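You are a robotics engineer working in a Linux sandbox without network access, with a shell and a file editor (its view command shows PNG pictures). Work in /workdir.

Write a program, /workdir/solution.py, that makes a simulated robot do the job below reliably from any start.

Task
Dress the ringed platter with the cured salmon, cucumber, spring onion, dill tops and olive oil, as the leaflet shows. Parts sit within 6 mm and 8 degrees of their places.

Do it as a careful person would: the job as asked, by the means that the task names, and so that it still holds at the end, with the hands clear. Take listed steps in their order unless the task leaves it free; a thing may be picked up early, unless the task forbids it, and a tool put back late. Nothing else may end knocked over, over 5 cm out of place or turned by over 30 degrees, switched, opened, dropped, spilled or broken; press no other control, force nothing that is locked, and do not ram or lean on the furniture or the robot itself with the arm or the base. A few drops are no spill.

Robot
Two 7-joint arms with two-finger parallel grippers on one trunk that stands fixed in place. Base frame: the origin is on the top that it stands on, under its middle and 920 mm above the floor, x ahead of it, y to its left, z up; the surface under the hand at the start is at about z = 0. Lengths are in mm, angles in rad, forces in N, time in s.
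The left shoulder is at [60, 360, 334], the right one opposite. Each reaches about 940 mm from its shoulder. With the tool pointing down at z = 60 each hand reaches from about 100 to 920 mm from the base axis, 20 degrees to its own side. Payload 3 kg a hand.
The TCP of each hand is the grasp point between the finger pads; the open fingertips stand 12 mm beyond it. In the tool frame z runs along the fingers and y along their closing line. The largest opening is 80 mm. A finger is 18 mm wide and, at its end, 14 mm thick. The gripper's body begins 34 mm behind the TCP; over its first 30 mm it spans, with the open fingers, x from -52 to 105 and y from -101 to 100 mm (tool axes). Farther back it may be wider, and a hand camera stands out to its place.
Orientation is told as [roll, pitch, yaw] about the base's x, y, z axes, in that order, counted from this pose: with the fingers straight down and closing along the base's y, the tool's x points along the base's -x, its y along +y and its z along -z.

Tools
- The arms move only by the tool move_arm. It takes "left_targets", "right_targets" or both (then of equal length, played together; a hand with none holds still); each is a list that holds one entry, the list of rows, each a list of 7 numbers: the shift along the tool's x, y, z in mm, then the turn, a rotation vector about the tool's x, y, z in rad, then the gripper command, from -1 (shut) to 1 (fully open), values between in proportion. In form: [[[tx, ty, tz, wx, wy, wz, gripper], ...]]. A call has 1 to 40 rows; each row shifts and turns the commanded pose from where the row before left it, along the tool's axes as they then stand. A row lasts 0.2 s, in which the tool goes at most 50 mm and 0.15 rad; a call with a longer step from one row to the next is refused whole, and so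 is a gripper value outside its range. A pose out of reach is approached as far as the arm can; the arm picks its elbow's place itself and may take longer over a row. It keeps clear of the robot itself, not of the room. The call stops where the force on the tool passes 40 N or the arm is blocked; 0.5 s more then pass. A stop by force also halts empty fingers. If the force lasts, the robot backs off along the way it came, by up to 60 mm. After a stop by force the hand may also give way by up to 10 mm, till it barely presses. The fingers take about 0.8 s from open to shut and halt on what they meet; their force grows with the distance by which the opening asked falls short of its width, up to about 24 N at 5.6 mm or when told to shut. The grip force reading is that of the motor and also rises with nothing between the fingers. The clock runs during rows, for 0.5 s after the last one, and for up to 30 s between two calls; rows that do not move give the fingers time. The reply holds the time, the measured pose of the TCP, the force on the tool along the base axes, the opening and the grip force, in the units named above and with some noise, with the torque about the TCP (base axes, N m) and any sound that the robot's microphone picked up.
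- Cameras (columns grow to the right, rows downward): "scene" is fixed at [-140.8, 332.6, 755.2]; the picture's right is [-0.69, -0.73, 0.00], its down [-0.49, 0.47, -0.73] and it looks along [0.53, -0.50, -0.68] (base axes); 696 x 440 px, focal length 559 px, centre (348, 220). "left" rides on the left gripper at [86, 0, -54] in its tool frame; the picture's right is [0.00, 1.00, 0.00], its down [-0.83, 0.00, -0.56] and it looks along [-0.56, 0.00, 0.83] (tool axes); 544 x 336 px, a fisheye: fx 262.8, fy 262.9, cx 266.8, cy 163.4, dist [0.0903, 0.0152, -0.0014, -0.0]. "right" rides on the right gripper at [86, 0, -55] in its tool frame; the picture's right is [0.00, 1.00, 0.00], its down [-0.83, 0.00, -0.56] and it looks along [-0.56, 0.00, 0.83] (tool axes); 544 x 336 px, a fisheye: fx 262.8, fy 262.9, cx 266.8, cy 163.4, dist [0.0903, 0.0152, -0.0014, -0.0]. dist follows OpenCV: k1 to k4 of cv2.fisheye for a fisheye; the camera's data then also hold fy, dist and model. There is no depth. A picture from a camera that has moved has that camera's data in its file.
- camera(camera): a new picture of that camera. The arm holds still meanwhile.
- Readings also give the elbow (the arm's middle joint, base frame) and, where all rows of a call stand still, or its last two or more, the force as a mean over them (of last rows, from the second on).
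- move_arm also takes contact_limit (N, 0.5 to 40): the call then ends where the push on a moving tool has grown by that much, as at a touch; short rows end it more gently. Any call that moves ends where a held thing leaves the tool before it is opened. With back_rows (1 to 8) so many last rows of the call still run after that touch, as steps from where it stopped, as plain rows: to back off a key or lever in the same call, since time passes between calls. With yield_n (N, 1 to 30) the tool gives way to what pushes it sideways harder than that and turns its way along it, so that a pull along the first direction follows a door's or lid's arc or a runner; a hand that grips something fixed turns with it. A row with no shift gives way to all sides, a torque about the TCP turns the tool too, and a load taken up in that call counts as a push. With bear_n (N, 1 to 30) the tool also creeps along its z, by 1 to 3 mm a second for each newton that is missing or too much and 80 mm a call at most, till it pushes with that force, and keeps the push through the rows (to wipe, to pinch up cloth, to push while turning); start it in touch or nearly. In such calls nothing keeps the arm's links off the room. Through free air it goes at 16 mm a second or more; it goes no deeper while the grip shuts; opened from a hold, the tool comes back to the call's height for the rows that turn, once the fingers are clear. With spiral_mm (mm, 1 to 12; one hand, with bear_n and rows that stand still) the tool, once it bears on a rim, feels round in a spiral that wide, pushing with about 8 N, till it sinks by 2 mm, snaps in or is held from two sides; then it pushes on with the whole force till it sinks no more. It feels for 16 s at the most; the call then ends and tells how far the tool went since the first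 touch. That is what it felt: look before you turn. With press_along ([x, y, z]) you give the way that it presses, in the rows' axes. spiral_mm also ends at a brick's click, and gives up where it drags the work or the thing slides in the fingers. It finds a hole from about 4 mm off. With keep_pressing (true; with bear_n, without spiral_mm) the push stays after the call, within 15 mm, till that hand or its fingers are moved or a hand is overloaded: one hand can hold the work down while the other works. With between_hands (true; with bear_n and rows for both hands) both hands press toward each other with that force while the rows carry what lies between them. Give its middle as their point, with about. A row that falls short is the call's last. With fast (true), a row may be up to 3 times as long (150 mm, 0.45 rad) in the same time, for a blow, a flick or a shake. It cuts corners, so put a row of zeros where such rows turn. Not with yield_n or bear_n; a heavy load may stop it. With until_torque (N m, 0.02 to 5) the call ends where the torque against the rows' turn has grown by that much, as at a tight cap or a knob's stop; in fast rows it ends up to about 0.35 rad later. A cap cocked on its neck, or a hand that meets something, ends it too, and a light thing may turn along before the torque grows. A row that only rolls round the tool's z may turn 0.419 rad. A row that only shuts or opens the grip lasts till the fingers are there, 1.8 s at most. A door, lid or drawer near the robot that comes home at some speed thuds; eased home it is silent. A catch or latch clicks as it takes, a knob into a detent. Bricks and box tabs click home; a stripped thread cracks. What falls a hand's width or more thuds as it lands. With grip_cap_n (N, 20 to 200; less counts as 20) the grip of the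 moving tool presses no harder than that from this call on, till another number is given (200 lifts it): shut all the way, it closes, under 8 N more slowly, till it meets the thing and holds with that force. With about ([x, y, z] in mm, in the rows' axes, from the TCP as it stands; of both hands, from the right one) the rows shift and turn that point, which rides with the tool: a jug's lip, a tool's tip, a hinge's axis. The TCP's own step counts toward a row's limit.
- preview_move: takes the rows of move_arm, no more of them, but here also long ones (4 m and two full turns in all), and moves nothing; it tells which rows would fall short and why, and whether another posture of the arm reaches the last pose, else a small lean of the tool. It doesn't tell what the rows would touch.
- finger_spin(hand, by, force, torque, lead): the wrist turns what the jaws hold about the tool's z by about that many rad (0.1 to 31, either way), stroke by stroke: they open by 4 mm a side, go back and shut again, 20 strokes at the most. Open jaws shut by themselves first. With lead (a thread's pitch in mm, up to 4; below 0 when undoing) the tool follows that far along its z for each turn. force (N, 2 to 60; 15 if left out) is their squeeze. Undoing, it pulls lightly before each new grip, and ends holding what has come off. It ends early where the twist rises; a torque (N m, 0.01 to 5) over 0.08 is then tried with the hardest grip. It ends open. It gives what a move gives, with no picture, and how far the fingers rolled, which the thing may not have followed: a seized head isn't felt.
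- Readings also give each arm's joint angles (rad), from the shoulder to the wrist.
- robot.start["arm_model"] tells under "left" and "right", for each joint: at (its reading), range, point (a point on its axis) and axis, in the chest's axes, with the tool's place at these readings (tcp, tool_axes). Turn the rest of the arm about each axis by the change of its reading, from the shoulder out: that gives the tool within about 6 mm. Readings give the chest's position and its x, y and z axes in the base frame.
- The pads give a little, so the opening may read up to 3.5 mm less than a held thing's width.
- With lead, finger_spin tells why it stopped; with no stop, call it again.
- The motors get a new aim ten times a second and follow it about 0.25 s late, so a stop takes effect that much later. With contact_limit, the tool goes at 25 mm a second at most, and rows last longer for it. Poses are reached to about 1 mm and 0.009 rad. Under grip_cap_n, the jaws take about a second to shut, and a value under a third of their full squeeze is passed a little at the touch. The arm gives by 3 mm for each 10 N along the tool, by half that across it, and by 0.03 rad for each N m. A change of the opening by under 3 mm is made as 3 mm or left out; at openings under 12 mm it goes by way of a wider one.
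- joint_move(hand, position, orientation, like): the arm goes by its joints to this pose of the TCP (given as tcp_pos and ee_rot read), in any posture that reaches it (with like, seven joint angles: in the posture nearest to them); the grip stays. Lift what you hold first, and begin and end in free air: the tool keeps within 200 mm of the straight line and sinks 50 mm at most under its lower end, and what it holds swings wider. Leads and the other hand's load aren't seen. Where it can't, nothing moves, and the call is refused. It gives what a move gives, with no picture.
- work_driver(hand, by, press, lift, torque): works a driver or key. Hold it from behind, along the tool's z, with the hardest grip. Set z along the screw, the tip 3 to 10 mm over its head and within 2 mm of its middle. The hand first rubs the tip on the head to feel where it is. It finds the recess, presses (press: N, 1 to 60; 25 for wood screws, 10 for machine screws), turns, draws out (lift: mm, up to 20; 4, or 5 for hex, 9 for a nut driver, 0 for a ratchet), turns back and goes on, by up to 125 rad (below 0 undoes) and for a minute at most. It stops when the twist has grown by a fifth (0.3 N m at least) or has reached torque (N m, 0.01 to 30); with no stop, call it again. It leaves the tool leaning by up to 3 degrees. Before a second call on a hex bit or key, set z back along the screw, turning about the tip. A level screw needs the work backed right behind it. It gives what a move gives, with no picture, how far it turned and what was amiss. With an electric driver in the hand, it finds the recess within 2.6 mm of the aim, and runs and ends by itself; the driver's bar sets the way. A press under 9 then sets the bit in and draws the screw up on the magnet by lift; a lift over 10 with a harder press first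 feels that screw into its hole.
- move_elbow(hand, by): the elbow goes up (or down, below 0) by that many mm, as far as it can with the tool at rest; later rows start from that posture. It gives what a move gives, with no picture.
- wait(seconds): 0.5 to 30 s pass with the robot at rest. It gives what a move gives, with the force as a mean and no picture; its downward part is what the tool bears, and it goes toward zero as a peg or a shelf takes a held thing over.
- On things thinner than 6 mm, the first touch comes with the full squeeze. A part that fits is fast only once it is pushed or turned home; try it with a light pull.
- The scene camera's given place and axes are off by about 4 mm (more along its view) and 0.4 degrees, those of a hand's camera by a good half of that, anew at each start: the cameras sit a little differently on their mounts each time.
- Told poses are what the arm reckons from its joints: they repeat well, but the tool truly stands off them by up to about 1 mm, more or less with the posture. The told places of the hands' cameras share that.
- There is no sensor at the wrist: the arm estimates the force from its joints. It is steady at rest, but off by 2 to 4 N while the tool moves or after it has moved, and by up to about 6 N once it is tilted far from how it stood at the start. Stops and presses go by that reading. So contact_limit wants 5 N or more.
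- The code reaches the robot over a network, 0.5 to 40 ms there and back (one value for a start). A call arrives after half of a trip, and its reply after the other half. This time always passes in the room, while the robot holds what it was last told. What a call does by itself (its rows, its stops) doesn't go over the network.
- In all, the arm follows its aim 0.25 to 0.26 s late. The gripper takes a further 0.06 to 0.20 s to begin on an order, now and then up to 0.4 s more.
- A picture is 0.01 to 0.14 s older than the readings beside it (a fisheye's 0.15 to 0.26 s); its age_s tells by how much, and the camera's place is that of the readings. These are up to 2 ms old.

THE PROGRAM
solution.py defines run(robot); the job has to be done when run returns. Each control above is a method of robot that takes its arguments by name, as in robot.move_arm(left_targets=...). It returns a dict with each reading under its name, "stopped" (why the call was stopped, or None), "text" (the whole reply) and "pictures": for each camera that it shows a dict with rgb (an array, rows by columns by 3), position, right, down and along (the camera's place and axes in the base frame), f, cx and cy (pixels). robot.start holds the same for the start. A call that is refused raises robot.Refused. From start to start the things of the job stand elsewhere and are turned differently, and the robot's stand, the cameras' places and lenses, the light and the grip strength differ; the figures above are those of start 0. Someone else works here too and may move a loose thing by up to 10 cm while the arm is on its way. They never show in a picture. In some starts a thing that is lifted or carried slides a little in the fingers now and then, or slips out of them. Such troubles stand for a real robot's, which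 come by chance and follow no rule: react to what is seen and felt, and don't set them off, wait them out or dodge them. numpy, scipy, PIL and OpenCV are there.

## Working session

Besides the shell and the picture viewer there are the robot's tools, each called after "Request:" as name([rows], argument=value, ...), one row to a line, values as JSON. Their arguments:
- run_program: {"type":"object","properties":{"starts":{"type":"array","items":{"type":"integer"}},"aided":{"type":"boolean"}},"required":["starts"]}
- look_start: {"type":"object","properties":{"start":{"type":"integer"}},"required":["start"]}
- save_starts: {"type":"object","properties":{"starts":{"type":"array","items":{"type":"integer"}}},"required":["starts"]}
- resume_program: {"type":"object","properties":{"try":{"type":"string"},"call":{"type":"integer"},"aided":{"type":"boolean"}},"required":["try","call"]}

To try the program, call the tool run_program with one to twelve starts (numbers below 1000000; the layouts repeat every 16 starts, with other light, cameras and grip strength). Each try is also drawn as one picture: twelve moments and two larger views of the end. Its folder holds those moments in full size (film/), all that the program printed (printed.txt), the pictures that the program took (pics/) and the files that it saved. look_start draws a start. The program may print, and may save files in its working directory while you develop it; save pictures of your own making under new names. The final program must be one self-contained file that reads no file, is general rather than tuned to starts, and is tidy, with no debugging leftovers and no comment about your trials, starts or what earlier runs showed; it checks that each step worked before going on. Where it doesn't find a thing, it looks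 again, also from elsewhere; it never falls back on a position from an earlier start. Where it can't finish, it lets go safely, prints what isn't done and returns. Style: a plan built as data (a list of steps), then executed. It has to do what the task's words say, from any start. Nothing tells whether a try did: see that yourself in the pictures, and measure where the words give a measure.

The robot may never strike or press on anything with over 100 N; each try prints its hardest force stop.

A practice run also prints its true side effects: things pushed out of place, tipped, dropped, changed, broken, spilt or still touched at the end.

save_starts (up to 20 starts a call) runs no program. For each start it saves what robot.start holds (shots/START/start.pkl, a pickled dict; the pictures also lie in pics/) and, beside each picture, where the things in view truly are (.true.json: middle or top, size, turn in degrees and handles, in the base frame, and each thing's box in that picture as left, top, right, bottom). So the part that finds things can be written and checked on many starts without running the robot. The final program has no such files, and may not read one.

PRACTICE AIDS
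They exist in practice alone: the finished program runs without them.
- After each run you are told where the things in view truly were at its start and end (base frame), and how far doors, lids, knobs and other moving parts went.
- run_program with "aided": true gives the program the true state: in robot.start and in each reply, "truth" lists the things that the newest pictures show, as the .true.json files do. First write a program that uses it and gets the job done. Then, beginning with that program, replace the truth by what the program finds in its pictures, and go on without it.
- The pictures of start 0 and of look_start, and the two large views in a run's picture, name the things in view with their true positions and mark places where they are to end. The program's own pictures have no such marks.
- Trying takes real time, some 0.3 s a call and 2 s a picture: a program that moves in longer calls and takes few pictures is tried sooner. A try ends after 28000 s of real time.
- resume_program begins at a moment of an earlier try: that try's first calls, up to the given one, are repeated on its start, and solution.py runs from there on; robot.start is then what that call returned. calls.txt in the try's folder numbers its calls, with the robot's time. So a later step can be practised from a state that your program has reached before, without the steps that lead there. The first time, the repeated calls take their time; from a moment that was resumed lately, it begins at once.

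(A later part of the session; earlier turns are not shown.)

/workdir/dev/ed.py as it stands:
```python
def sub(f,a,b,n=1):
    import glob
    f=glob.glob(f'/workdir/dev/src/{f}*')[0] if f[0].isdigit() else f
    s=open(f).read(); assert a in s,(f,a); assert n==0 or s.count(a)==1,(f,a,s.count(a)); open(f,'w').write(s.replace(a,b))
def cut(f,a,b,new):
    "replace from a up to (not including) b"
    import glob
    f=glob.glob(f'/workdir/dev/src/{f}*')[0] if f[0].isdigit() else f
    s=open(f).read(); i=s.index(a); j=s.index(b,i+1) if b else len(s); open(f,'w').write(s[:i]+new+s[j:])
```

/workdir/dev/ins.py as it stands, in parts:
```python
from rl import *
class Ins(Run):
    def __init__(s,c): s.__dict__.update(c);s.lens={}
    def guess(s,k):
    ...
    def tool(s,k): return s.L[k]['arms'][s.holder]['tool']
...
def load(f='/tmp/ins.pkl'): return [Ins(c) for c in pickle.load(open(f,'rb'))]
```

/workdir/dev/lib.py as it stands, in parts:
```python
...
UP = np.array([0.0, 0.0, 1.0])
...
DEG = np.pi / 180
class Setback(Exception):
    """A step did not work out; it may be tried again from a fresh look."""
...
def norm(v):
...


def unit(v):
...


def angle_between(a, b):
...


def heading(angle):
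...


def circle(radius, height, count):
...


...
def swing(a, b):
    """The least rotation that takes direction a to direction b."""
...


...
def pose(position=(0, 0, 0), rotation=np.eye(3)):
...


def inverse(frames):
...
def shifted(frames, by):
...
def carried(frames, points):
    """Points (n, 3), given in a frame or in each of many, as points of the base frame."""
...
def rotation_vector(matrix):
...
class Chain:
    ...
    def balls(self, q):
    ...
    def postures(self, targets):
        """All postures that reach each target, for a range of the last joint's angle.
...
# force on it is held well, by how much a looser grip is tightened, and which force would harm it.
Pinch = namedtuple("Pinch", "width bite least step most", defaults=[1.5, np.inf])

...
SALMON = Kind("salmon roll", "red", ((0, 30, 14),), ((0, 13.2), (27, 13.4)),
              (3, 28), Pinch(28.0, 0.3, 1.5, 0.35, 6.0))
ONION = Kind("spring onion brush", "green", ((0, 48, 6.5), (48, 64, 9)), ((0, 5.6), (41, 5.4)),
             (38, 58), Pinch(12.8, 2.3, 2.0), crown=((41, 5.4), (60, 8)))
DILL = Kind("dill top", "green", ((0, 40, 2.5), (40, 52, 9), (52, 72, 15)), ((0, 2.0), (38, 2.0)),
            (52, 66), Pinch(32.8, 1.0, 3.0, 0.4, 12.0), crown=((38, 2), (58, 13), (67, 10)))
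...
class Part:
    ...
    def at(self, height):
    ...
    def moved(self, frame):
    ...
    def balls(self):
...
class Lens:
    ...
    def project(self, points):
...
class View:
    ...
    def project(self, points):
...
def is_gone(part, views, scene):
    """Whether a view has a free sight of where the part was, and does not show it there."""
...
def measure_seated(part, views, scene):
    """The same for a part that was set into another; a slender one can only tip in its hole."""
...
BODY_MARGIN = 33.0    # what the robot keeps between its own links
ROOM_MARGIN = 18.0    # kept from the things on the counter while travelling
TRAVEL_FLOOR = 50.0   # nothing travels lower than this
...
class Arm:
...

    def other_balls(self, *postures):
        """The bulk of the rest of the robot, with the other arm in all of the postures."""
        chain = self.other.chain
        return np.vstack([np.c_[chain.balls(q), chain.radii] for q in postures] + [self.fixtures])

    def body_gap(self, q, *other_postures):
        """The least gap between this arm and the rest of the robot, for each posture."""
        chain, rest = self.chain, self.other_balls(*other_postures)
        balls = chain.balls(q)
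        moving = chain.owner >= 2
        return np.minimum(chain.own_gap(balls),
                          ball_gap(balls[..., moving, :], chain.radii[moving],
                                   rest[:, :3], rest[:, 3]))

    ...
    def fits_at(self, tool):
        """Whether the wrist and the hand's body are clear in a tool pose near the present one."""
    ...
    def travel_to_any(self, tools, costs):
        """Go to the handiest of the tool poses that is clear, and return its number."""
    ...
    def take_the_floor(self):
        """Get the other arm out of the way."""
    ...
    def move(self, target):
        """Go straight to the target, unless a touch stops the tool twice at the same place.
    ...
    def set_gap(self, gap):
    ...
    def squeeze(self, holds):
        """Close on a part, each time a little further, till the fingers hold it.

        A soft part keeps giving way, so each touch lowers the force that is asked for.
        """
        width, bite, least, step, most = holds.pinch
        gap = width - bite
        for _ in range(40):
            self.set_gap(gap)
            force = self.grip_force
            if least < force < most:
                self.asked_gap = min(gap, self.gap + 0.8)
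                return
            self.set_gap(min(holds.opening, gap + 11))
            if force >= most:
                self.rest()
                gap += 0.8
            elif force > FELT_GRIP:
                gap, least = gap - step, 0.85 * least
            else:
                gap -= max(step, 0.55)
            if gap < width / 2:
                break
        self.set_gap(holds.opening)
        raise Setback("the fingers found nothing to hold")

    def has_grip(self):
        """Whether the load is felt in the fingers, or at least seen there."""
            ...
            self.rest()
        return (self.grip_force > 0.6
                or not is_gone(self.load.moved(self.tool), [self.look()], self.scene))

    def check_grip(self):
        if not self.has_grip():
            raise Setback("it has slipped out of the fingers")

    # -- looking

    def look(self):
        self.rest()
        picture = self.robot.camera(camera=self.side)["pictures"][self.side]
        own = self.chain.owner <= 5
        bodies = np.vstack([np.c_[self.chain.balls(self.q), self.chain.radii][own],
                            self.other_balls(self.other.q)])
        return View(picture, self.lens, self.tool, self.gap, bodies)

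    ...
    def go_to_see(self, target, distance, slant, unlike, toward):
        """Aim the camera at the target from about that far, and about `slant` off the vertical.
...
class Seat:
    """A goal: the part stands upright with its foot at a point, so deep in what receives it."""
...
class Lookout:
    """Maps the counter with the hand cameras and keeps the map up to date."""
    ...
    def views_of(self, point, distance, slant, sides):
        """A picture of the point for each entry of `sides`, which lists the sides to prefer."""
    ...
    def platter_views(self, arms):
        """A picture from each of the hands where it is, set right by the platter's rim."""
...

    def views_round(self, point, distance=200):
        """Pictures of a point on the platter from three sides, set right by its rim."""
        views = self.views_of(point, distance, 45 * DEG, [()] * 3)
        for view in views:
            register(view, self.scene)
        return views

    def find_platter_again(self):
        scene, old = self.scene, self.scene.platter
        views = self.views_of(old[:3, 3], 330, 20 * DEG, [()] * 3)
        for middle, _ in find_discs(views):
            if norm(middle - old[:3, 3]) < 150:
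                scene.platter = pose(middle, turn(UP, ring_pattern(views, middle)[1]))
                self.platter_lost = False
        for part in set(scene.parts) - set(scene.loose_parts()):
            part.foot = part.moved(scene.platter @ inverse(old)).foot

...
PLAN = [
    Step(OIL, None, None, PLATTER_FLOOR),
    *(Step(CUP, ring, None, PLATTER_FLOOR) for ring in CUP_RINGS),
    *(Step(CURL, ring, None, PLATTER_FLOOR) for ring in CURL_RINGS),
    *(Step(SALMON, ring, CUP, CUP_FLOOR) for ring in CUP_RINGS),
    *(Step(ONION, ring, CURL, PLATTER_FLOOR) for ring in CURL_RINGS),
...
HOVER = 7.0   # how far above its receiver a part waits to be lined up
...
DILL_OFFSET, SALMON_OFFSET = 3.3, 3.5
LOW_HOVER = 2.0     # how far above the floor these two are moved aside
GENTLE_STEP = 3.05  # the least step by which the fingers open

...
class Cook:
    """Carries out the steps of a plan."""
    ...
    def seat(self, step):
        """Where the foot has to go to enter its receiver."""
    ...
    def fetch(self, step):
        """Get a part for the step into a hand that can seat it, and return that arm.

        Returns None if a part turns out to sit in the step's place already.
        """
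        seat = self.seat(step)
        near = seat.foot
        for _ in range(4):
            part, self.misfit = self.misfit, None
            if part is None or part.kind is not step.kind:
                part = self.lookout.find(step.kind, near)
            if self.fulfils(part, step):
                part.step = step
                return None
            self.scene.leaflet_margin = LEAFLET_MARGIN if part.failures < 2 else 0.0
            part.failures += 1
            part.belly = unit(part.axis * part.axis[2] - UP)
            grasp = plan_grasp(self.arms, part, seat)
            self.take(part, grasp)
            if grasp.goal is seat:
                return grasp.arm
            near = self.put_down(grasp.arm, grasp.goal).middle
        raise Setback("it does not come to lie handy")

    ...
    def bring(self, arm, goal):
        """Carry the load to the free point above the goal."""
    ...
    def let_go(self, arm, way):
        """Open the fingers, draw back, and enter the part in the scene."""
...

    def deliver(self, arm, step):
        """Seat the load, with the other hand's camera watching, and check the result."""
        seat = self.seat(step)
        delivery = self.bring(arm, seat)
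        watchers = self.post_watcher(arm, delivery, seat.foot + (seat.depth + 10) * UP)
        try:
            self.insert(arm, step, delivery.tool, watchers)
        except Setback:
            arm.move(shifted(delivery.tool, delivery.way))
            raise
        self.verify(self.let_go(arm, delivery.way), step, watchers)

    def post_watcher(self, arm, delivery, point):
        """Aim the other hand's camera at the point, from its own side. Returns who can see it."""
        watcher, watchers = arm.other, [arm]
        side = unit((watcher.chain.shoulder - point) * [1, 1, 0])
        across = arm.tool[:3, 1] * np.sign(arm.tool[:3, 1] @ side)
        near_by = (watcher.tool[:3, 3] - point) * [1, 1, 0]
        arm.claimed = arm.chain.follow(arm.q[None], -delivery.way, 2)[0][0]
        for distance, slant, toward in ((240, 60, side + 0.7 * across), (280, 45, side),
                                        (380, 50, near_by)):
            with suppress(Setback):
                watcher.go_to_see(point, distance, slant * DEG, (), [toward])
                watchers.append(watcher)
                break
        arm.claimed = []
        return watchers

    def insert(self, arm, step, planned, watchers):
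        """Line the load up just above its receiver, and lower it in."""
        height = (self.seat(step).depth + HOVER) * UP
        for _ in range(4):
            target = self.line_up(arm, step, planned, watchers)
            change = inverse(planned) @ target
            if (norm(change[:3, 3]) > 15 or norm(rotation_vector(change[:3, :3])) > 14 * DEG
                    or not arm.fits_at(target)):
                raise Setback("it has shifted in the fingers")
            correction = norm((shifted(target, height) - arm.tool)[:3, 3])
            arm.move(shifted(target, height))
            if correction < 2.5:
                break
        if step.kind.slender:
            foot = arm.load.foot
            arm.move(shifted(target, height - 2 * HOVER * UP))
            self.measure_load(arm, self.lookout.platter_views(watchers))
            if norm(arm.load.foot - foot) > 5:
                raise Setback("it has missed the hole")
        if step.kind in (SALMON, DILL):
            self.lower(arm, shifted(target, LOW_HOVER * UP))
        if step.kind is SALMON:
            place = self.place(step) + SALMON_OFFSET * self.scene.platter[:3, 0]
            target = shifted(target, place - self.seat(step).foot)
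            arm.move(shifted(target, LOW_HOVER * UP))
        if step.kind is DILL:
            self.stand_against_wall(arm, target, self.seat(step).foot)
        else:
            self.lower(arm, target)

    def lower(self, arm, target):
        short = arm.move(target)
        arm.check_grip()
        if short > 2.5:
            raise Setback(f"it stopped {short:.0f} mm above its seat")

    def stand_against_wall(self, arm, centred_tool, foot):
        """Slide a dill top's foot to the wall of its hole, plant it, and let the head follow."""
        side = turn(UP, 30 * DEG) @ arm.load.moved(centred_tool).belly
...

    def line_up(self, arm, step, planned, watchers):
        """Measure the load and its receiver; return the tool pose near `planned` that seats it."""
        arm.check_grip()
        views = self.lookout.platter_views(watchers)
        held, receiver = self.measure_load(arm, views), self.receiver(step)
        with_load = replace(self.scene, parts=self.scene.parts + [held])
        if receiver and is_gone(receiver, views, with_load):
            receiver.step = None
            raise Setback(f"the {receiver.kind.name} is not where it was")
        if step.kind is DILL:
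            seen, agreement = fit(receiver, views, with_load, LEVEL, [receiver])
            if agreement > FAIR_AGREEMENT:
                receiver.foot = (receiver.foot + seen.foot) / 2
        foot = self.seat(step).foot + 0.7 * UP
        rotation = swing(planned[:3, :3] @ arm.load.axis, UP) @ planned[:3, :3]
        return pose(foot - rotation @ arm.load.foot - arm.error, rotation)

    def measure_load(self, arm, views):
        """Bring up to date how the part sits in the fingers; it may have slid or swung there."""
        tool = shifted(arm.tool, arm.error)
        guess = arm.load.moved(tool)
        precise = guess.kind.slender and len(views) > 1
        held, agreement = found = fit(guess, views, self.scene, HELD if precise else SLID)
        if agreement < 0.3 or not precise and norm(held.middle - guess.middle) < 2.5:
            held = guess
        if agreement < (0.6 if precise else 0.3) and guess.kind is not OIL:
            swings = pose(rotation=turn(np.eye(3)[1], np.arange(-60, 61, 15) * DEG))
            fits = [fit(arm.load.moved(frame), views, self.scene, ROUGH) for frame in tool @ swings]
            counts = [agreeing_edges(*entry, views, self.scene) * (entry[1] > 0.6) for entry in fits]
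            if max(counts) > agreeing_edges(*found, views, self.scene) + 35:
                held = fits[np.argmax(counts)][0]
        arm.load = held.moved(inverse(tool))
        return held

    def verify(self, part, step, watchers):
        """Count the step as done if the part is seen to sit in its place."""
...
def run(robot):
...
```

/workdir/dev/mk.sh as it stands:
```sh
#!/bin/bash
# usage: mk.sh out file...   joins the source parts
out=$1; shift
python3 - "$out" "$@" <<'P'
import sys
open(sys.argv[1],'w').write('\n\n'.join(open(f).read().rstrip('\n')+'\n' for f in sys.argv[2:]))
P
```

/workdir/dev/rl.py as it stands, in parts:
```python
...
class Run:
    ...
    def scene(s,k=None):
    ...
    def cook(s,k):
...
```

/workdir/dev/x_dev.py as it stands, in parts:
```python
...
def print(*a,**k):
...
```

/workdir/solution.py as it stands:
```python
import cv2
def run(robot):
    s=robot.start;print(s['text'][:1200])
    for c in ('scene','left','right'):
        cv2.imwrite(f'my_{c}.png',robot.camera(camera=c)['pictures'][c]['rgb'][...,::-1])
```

View /workdir/v/a.png

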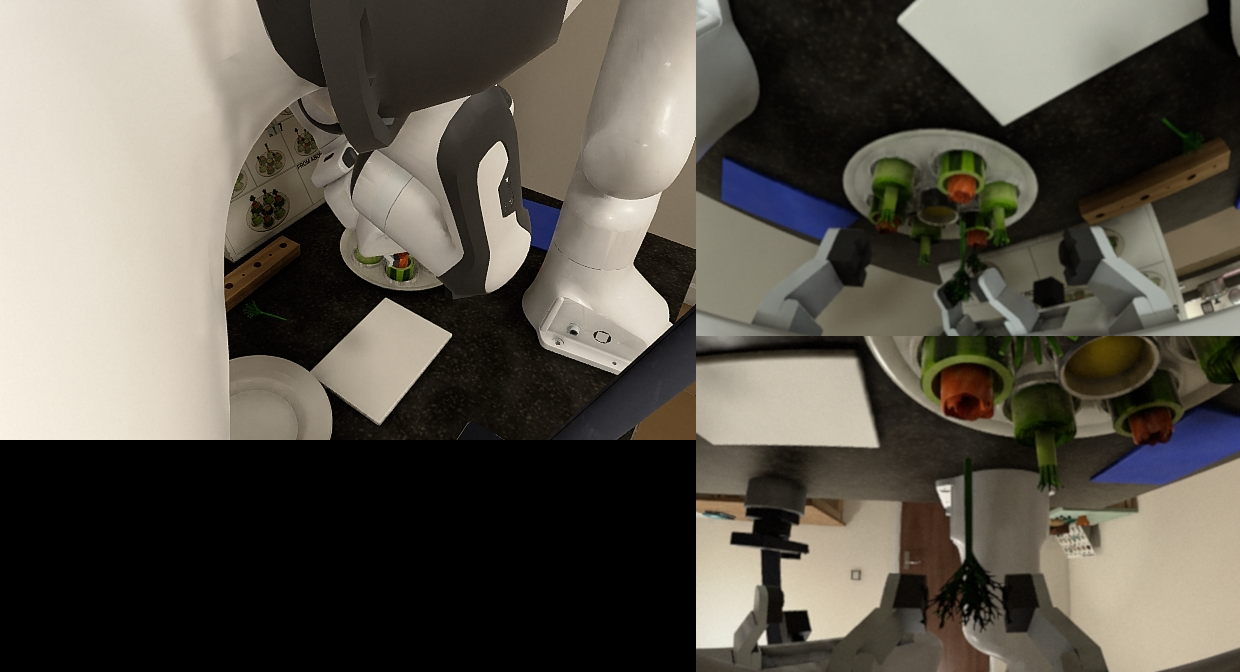

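```bash
cd /workdir/dev; cat > /tmp/e.py <<'EOF'
from ed import *
sub('60','ROOM_MARGIN = 18.0 ','ARMS_MARGIN = 12.0    # kept between the two arms on top of that\nROOM_MARGIN = 18.0 ')
cut('60','    def other_balls','    def body_gap','''    def other_balls(self, *postures, margin=ARMS_MARGIN):
        """The bulk of the rest of the robot, with the other arm in all of the postures."""
        chain = self.other.chain
        return np.vstack([np.c_[chain.balls(q), chain.radii + margin] for q in postures]
                         + [self.fixtures])

''')
sub('60','self.other_balls(self.other.q)])','self.other_balls(self.other.q, margin=0)])')
sub('80','''    def views_round(self, point, distance=200):
        """Pictures of a point on the platter from three sides, set right by its rim."""
        views = self.views_of(point, distance, 45 * DEG, [()] * 3)''','''    def views_round(self, point, distance=200, slant=45 * DEG):
        """Pictures of a point on the platter from three sides, set right by its rim."""
        views = self.views_of(point, distance, slant, [()] * 3)''')
sub('85','''    def post_watcher(''','''    def show_load(self, arm):
        """Hold the load up beyond the platter, and measure it with both cameras at right angles."""
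        spots = self.scene.platter[:3, 3] + SHOWING_SPOTS
        own_side = np.sign(arm.chain.shoulder[1])
        tools = np.concatenate([Seat(spot, 0).tools(arm, arm.load)[0] for spot in spots])
        costs = 12 * angle_between(tools[:, :3, 0] * [1, 1, 0], heading(own_side * 20 * DEG)) ** 2
        arm.take_the_floor()
        arm.travel_to_any(tools, costs + np.arange(len(tools)) / len(tools))
        arm.check_grip()
        across = arm.tool[:3, 1] * -np.sign(own_side * arm.tool[1, 1])
        arm.other.go_to_see(arm.load.moved(arm.tool).at(20), 190, 88 * DEG, (), [across])
        views = self.lookout.platter_views([arm, arm.other])
        self.measure_load(arm, views)
        return views[0]

    def post_watcher(''')
sub('85','GENTLE_STEP = 3.05','SHOWING_SPOTS = [(150, 0, 150), (150, 70, 150), (130, 140, 170), (90, 70, 200)]  # from the platter\nGENTLE_STEP = 3.05')
EOF
PYTHONPATH=. python3 /tmp/e.py; ./mk.sh lib.py src/*.py; cat > t55.py <<'EOF'
from ins import *
import time,sys
def pv(s,arms):
    a,w=arms;p=a.load.moved(a.tool).at(20);e=(w.tool@w.mount)[:3,3]-p;x=unit(a.tool[:3,0]*[1,1,0])
    rim=s.scene.platter[:3,3]+circle(115,14,36);vis=[]
    for m in arms:
        u=m.lens.project(carried(inverse(m.tool@m.mount),rim));vis.append(((u>5)&(u<[539,331])).all(1).sum())
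    print(f"at {(p-s.scene.platter[:3,3]).round()} side {np.arctan2(x[1],x[0])/DEG:.0f} d{norm(e):.0f} el{90-angle_between(e,UP)/DEG:.0f} az{angle_between(e*[1,1,0],x)/DEG:.0f} px",w.lens.project(carried(inverse(w.tool@w.mount),p[None]))[0].round(),'rim',*vis,end=' ');return [0]
Lookout.platter_views=pv;Cook.measure_load=lambda *a:0
for n,I in enumerate(load()):
    if n<35 or n%2 and I.run[-3:] not in('150','151'): continue
    I.dir=I.run.split('start')[0]+'start'+str(int(I.run.split('start')[1])%16)
    c=I.cook(I.held[0][0]);a=[a for a in c.arms if a.load][0];t=time.time();print(n,I.run[-3:],a.side[0],end=' ')
    try: c.show_load(a);c.bring(a,c.seat(PLAN[I.L[I.held[0][0]]['step']]))
    except Setback as e: print(e,end=' ')
    print('%.0fs'%(time.time()-t))
EOF
OMP_NUM_THREADS=1 python3 t55.py
```

```text
36 140 r at [150.  -0. 170.] side -20 d213 el2 az120 px [267. 190.] rim 28 20 2s
38 141 l at [130. 140. 190.] side 20 d213 el2 az120 px [360. 188.] rim 30 0 2s
40 141 l at [130. 140. 190.] side 20 d213 el2 az120 px [360. 188.] rim 30 0 2s
42 142 r at [150.   0. 170.] side -20 d213 el2 az120 px [266. 190.] rim 28 20 1s
44 143 l at [150.   0. 170.] side 30 d235 el2 az110 px [267. 190.] rim 20 29 2s
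46 143 l at [150.   0. 170.] side 20 d213 el2 az120 px [267. 190.] rim 28 21 0s
48 144 r at [150.  -0. 170.] side -20 d213 el2 az120 px [267. 190.] rim 28 20 4s
50 145 l at [150.  -0. 170.] side 30 d236 el2 az110 px [267. 190.] rim 20 29 2s
52 145 l at [150.  -0. 170.] side 20 d213 el2 az120 px [267. 190.] rim 27 21 4s
54 146 r at [150.   0. 170.] side -20 d213 el2 az120 px [267. 190.] rim 32 20 5s
56 147 l at [130. 140. 190.] side 20 d213 el2 az120 px [360. 189.] rim 21 0 4s
58 147 r at [130. 140. 190.] side -20 d213 el2 az120 px [266. 190.] rim 20 36 4s
60 148 r at [150.  -0. 170.] side -20 d213 el2 az120 px [267. 190.] rim 36 20 3s
62 149 l at [130. 140. 190.] side 20 d236 el2 az100 px [360. 189.] rim 21 0 2s
64 149 l at [150.  -0. 170.] side 20 d213 el2 az120 px [267. 190.] rim 28 21 0s
65 150 r no clear way for the right arm 8s
66 150 r at [150.   0. 170.] side -20 d213 el2 az120 px [267. 189.] rim 28 20 3s
67 150 r at [150.   0. 170.] side -30 d236 el2 az110 px [267. 189.] rim 24 29 2s
68 151 l at [130. 140. 190.] side 20 d213 el2 az120 px [360. 188.] rim 30 0 1s
69 151 r at [150.  70. 170.] side -20 d258 el2 az100 px [360. 189.] rim 36 36 1s
70 151 l at [130. 140. 190.] side 20 d236 el2 az100 px [360. 188.] rim 21 0 0s
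```

```bash
cd /workdir/dev; cat > /tmp/e.py <<'EOF'
from ed import *
sub('85','own_side * 20 * DEG','own_side * 40 * DEG')
sub('85','costs + np.arange(len(tools)) / len(tools)','costs + np.linspace(0, 6, len(tools))')
sub('85','[(150, 0, 150), (150, 70, 150), (130, 140, 170), (90, 70, 200)]','[(150, 0, 150), (150, 60, 160), (100, 30, 200), (60, 90, 200)]')
EOF
PYTHONPATH=. python3 /tmp/e.py; ./mk.sh lib.py src/*.py; sed -i "s/    if n<35 or n%2.*//; s/except Setback as e: print(e,end=' ')/except Setback as e: import traceback;print(e,[f.name for f in traceback.extract_tb(e.__traceback__)],end=' ')/" t55.py;  OMP_NUM_THREADS=1 python3 t55.py > /tmp/o.txt; cut -d' ' -f3- /tmp/o.txt | sed -E 's/ [0-9]+s$//; s/px \[.*\] rim [0-9]+ ([0-9])[0-9]/rim \1x/; s/-0\./ 0./; s/ +/ /g' | sort | uniq -c
```

```text
     28 l at [150. 0. 170.] side 40 d213 el2 az120 rim 2x
      1 l at [150. 0. 170.] side 50 d213 el2 az130 rim 2x
     38 r at [150. 0. 170.] side -40 d213 el2 az120 rim 2x
      2 r at [150. 0. 170.] side -40 d258 el2 az120 rim 3x
      1 r at [150. 0. 170.] side -50 d213 el2 az130 rim 2x
      1 r no clear way for the right arm ['<module>', 'show_load', 'take_the_floor', 'park', 'travel']
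```

```bash
cd /workdir/dev; cat > /tmp/e.py <<'EOF'
from ed import *
cut('85','    def deliver(self, arm, step):','    def show_load','''    def deliver(self, arm, step):
        """Seat the load, with the other hand's camera helping, and check the result."""
        seat, watchers = self.seat(step), [arm]
        shown = self.show_load(arm) if step.kind is DILL else None
        delivery = self.bring(arm, seat)
        try:
            if shown:
                self.plant(arm, step, delivery.tool, shown)
            else:
                watchers = self.post_watcher(arm, delivery, seat.foot + (seat.depth + 10) * UP)
                self.insert(arm, step, delivery.tool, watchers)
        except Setback:
            if not arm.has_grip():
                arm.set_gap(arm.opening)
            arm.move(shifted(delivery.tool, delivery.way))
            raise
        self.verify(self.let_go(arm, delivery.way), step, watchers)

''')
cut('85','    def insert(self','    def lower','''    def insert(self, arm, step, planned, watchers):
        """Line the load up just above its receiver, and lower it in."""
        height = (self.seat(step).depth + HOVER) * UP
        for _ in range(4):
            arm.check_grip()
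            views = self.lookout.platter_views(watchers)
            self.measure_load(arm, views)
            target = self.line_up(arm, step, planned, views)
            correction = norm((shifted(target, height) - arm.tool)[:3, 3])
            arm.move(shifted(target, height))
            if correction < 2.5:
                break
        if step.kind is ONION:
            foot = arm.load.foot
            arm.move(shifted(target, height - 2 * HOVER * UP))
            self.measure_load(arm, self.lookout.platter_views(watchers))
            if norm(arm.load.foot - foot) > 5:
                raise Setback("it has missed the hole")
        if step.kind is SALMON:
            self.lower(arm, shifted(target, LOW_HOVER * UP))
            place = self.place(step) + SALMON_OFFSET * self.scene.platter[:3, 0]
            target = shifted(target, place - self.seat(step).foot)
            arm.move(shifted(target, LOW_HOVER * UP))
        self.lower(arm, target)

    def plant(self, arm, step, planned, shown):
        """Lower a dill top into its roll by stages, while it stays as the view `shown` has it."""
        seat = self.seat(step)
        for height in (2 * HOVER, HOVER / 2):
            target = self.line_up(arm, step, planned, self.lookout.platter_views([arm]))
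            arm.move(shifted(target, (seat.depth + height) * UP))
        for height in (seat.depth - HOVER, LOW_HOVER):
            arm.check_unshifted(shown)
            self.lower(arm, shifted(target, height * UP))
        arm.check_unshifted(shown)
        self.stand_against_wall(arm, target, seat.foot)

''')
cut('85','    def line_up(self','    def measure_load','''    def line_up(self, arm, step, planned, views):
        """The tool pose near `planned` that seats the load, if the views show its receiver."""
        receiver = self.receiver(step)
        with_load = replace(self.scene, parts=self.scene.parts + [arm.load.moved(arm.tool)])
        if receiver and is_gone(receiver, views, with_load):
            receiver.step = None
            raise Setback(f"the {receiver.kind.name} is not where it was")
        rotation = swing(planned[:3, :3] @ arm.load.axis, UP) @ planned[:3, :3]
        foot = self.seat(step).foot + 0.7 * UP
        target = pose(foot - rotation @ arm.load.foot - arm.error, rotation)
        change = inverse(planned) @ target
        if (norm(change[:3, 3]) > 15 or norm(rotation_vector(change[:3, :3])) > 14 * DEG
                or not arm.fits_at(target)):
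            raise Setback("it has shifted in the fingers")
        return target

''')
sub('85','''        arm.load = held.moved(inverse(tool))
        return held
''','''        arm.load = held.moved(inverse(tool))
''')
sub('85','''        seat = self.seat(step)
        near = seat.foot
''','''        if step.kind is DILL:
            self.lookout.centre_on_hole(self.receiver(step))
        seat = self.seat(step)
        near = seat.foot
''')
sub('85','''        views = self.lookout.platter_views(watchers)
        if not (measure_seated''','''        views = self.lookout.platter_views(watchers)
        if step.kind is DILL:
            views = self.lookout.views_round(part.at(58), 165, 12 * DEG)
        if not (measure_seated''')
sub('80','    def find_platter_again','''    def centre_on_hole(self, roll):
        views = self.views_round(roll.at(SALMON.height), 175, 12 * DEG)
        measure_seated(roll, views, self.scene)

    def find_platter_again''')
sub('60','    # -- looking\n','''    def check_unshifted(self, earlier):
        self.look()

    # -- looking
''')
EOF
PYTHONPATH=. python3 /tmp/e.py; ./mk.sh lib.py src/*.py; ./mk.sh ../solution.py src/*.py x_dev.py; cat sim.py | head -60
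```

```text
"kinematic stand-in that runs the whole plan on a mapped scene, without pictures"
import sys,time,pickle,os,glob,lib
from lib import *
np.set_printoptions(precision=1,suppress=True,linewidth=200)
class Fake:
    class Refused(Exception): pass
    def __init__(s,n):
        s.start=pickle.load(open(f'/workdir/shots/{n%16}/start.pkl','rb'));s.d=dict(s.start,stopped=None);s.way=0;s.n=0
        s.C={k:Chain(s.start['arm_model'][k],np.array([0,0,334.])) for k in ('left','right')}
    def put(s,h,q):
        t=s.C[h].tool_pose(q);s.d.update({h+'_tcp_pos':t[:3,3],h+'_ee_rot':Rotation.from_matrix(t[:3,:3]@DOWNWARD).as_euler('xyz'),h+'_joint angles':q});return s.d
    def joint_move(s,hand,position,orientation,like):
        s.n+=1;s.way+=np.abs(np.array(like)-s.d[hand+'_joint angles']).max();return s.put(hand,np.array(like))
    def move_arm(s,contact_limit=None,**k):
        (key,(rows,)),=k.items();h=key.split('_')[0];c=s.C[h];q=np.array(s.d[h+'_joint angles']);t=c.tool_pose(q)
        for r in rows:
            t=t@pose(r[:3],rotation_matrix(r[3:6]))
            def err(q): d=inverse(t)@c.tool_pose(q);return np.r_[d[:3,3]/1000,rotation_vector(d[:3,:3])]
            for _ in range(2): e=err(q);J=np.array([err(q+1e-5*x)-e for x in np.eye(7)]).T/1e-5;q=q-np.linalg.pinv(J,1e-3)@e
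            if c.leeway(q)<0: s.note('joint limit')
        s.d[h+'_finger_gap']=40*(r[6]+1);return s.put(h,q)
    def wait(s,seconds): return s.d
def scene_for(n):
    if os.path.exists(f'/tmp/scene{n}.pkl'):
        d=vars(pickle.load(open(f'/tmp/scene{n}.pkl','rb')));K={k.name:k for k in (OIL,CUP,CURL,SALMON,ONION,DILL)}
        d['parts']=[Part(K[p.kind.name],p.foot,p.axis) for p in d['parts']];d['unknown']=0;return d
def one(n):
    out=[f'== {n}'];rb=Fake(n);rb.note=out.append;lib.print=lambda s:out.append(s) if s not in out[-3:] and 'to be seen' not in s and 'Not done' not in s else 0
    def survey(s): vars(s.scene).update(scene_for(n))
    def inspect(s,p): s.views_of(p.middle,175,32*DEG,[()]*3);p.inspected=True;return p
    class V:
        def __init__(s,a): s.eye=(a.tool@a.mount)[:3,3]
    Lookout.survey,Lookout.inspect,Lookout.sweep=survey,inspect,lambda s:0
    Arm.look=lambda s:V(s);Arm.has_grip=lambda s:True;Arm.squeeze=lambda s,h:s.set_gap(h.pinch.width)
    lib.fit=lambda g,*a,**k:(g,1);lib.is_gone=lambda *a:False;lib.register=lambda *a:np.zeros(3)
    def verify(s,p,step,*a): p.step=step
    Cook.verify=verify;lib.measure_seated=lambda *a:True
    if not hasattr(Cook,'pw'): Cook.pw,Cook.co=Cook.post_watcher,Cook.attempt
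    W=[];T=[]
    def pw(s,arm,d,point,*a):
        r=s.pw(arm,d,point,*a);e=V(arm.other).eye-point;W.append(f"{norm(e):.0f}/{angle_between(e,UP)/DEG:.0f}/{angle_between(e*[1,1,0],(V(arm).eye-point)*[1,1,0])/DEG:.0f}");return r
    def co(s,step): t=time.time();k=rb.n;s.co(step);T.append(f'{time.time()-t:.0f}s{rb.n-k}')
    Cook.post_watcher,Cook.attempt=pw,co
    if not hasattr(lib,'pg'): lib.pg=lib.plan_grasp
    def pg(arms,p,seat):
        g=lib.pg(arms,p,seat)
        if g.goal is not seat: out.append(f'  stopover {p.kind.name} {p.middle} {p.axis} {g.arm.side} {g.cost:.1f} w{g.holds.pinch.width}')
        return g
    lib.plan_grasp=pg;lib.ATTEMPTS=2
    for f in EXTRAS: f(locals())
    run(rb);out+=[' '.join(W),' '.join(T)+f' way {rb.way:.0f}'];return '\n'.join(out[:12]+out[12:][-2:])
EXTRAS=[]
if __name__=='__main__':
    from multiprocessing import Pool
    for r in Pool(2).imap(one,[int(a) for a in sys.argv[1:]] or [16,18,19,22,23,24,25,27,28,30]): print(r,flush=True)
```

```bash
cd /workdir/dev; cat > /tmp/e.py <<'EOF'
from ed import *
sub('60','gap -= max(step, 0.55)','gap -= 1.4 * step')
sub('30','defaults=[1.5, np.inf]','defaults=[1.0, np.inf]')
EOF
PYTHONPATH=. python3 /tmp/e.py; ./mk.sh lib.py src/*.py; ./mk.sh ../solution.py src/*.py x_dev.py; OMP_NUM_THREADS=1 timeout 550 python3 sim.py 22 23 2>&1 | tail -20
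```

```text
== 22
  stopover dill top [ 524.8 -268.     9.9] [0.1 1.  0.2] right 9.2 w34.8
355/60/70 326/60/50 355/60/60 298/60/71 298/60/120 298/60/60 298/60/120 269/60/78 326/60/50 298/60/50 298/60/120 355/60/60 298/60/120
6s9 2s12 7s12 9s11 3s10 3s9 3s9 14s10 10s10 4s9 2s9 8s11 2s10 8s22 4s18 3s16 way 207
== 23
  stopover salmon roll [ 425.4 -297.6   13.2] [1. 0. 0.] right 10.9 w28.0
  stopover dill top [435.2 158.5   9.7] [ 0.4 -0.9  0.2] right 6.9 w34.8
297/60/120 297/60/120 269/60/140 269/60/140 297/60/110 269/60/50 297/60/130 327/60/128 297/60/130 269/60/150 297/60/50
3s8 3s9 3s14 3s20 2s18 3s10 2s11 4s14 4s10 25s17 2s10 2s10 3s12 8s25 3s17 way 240
```

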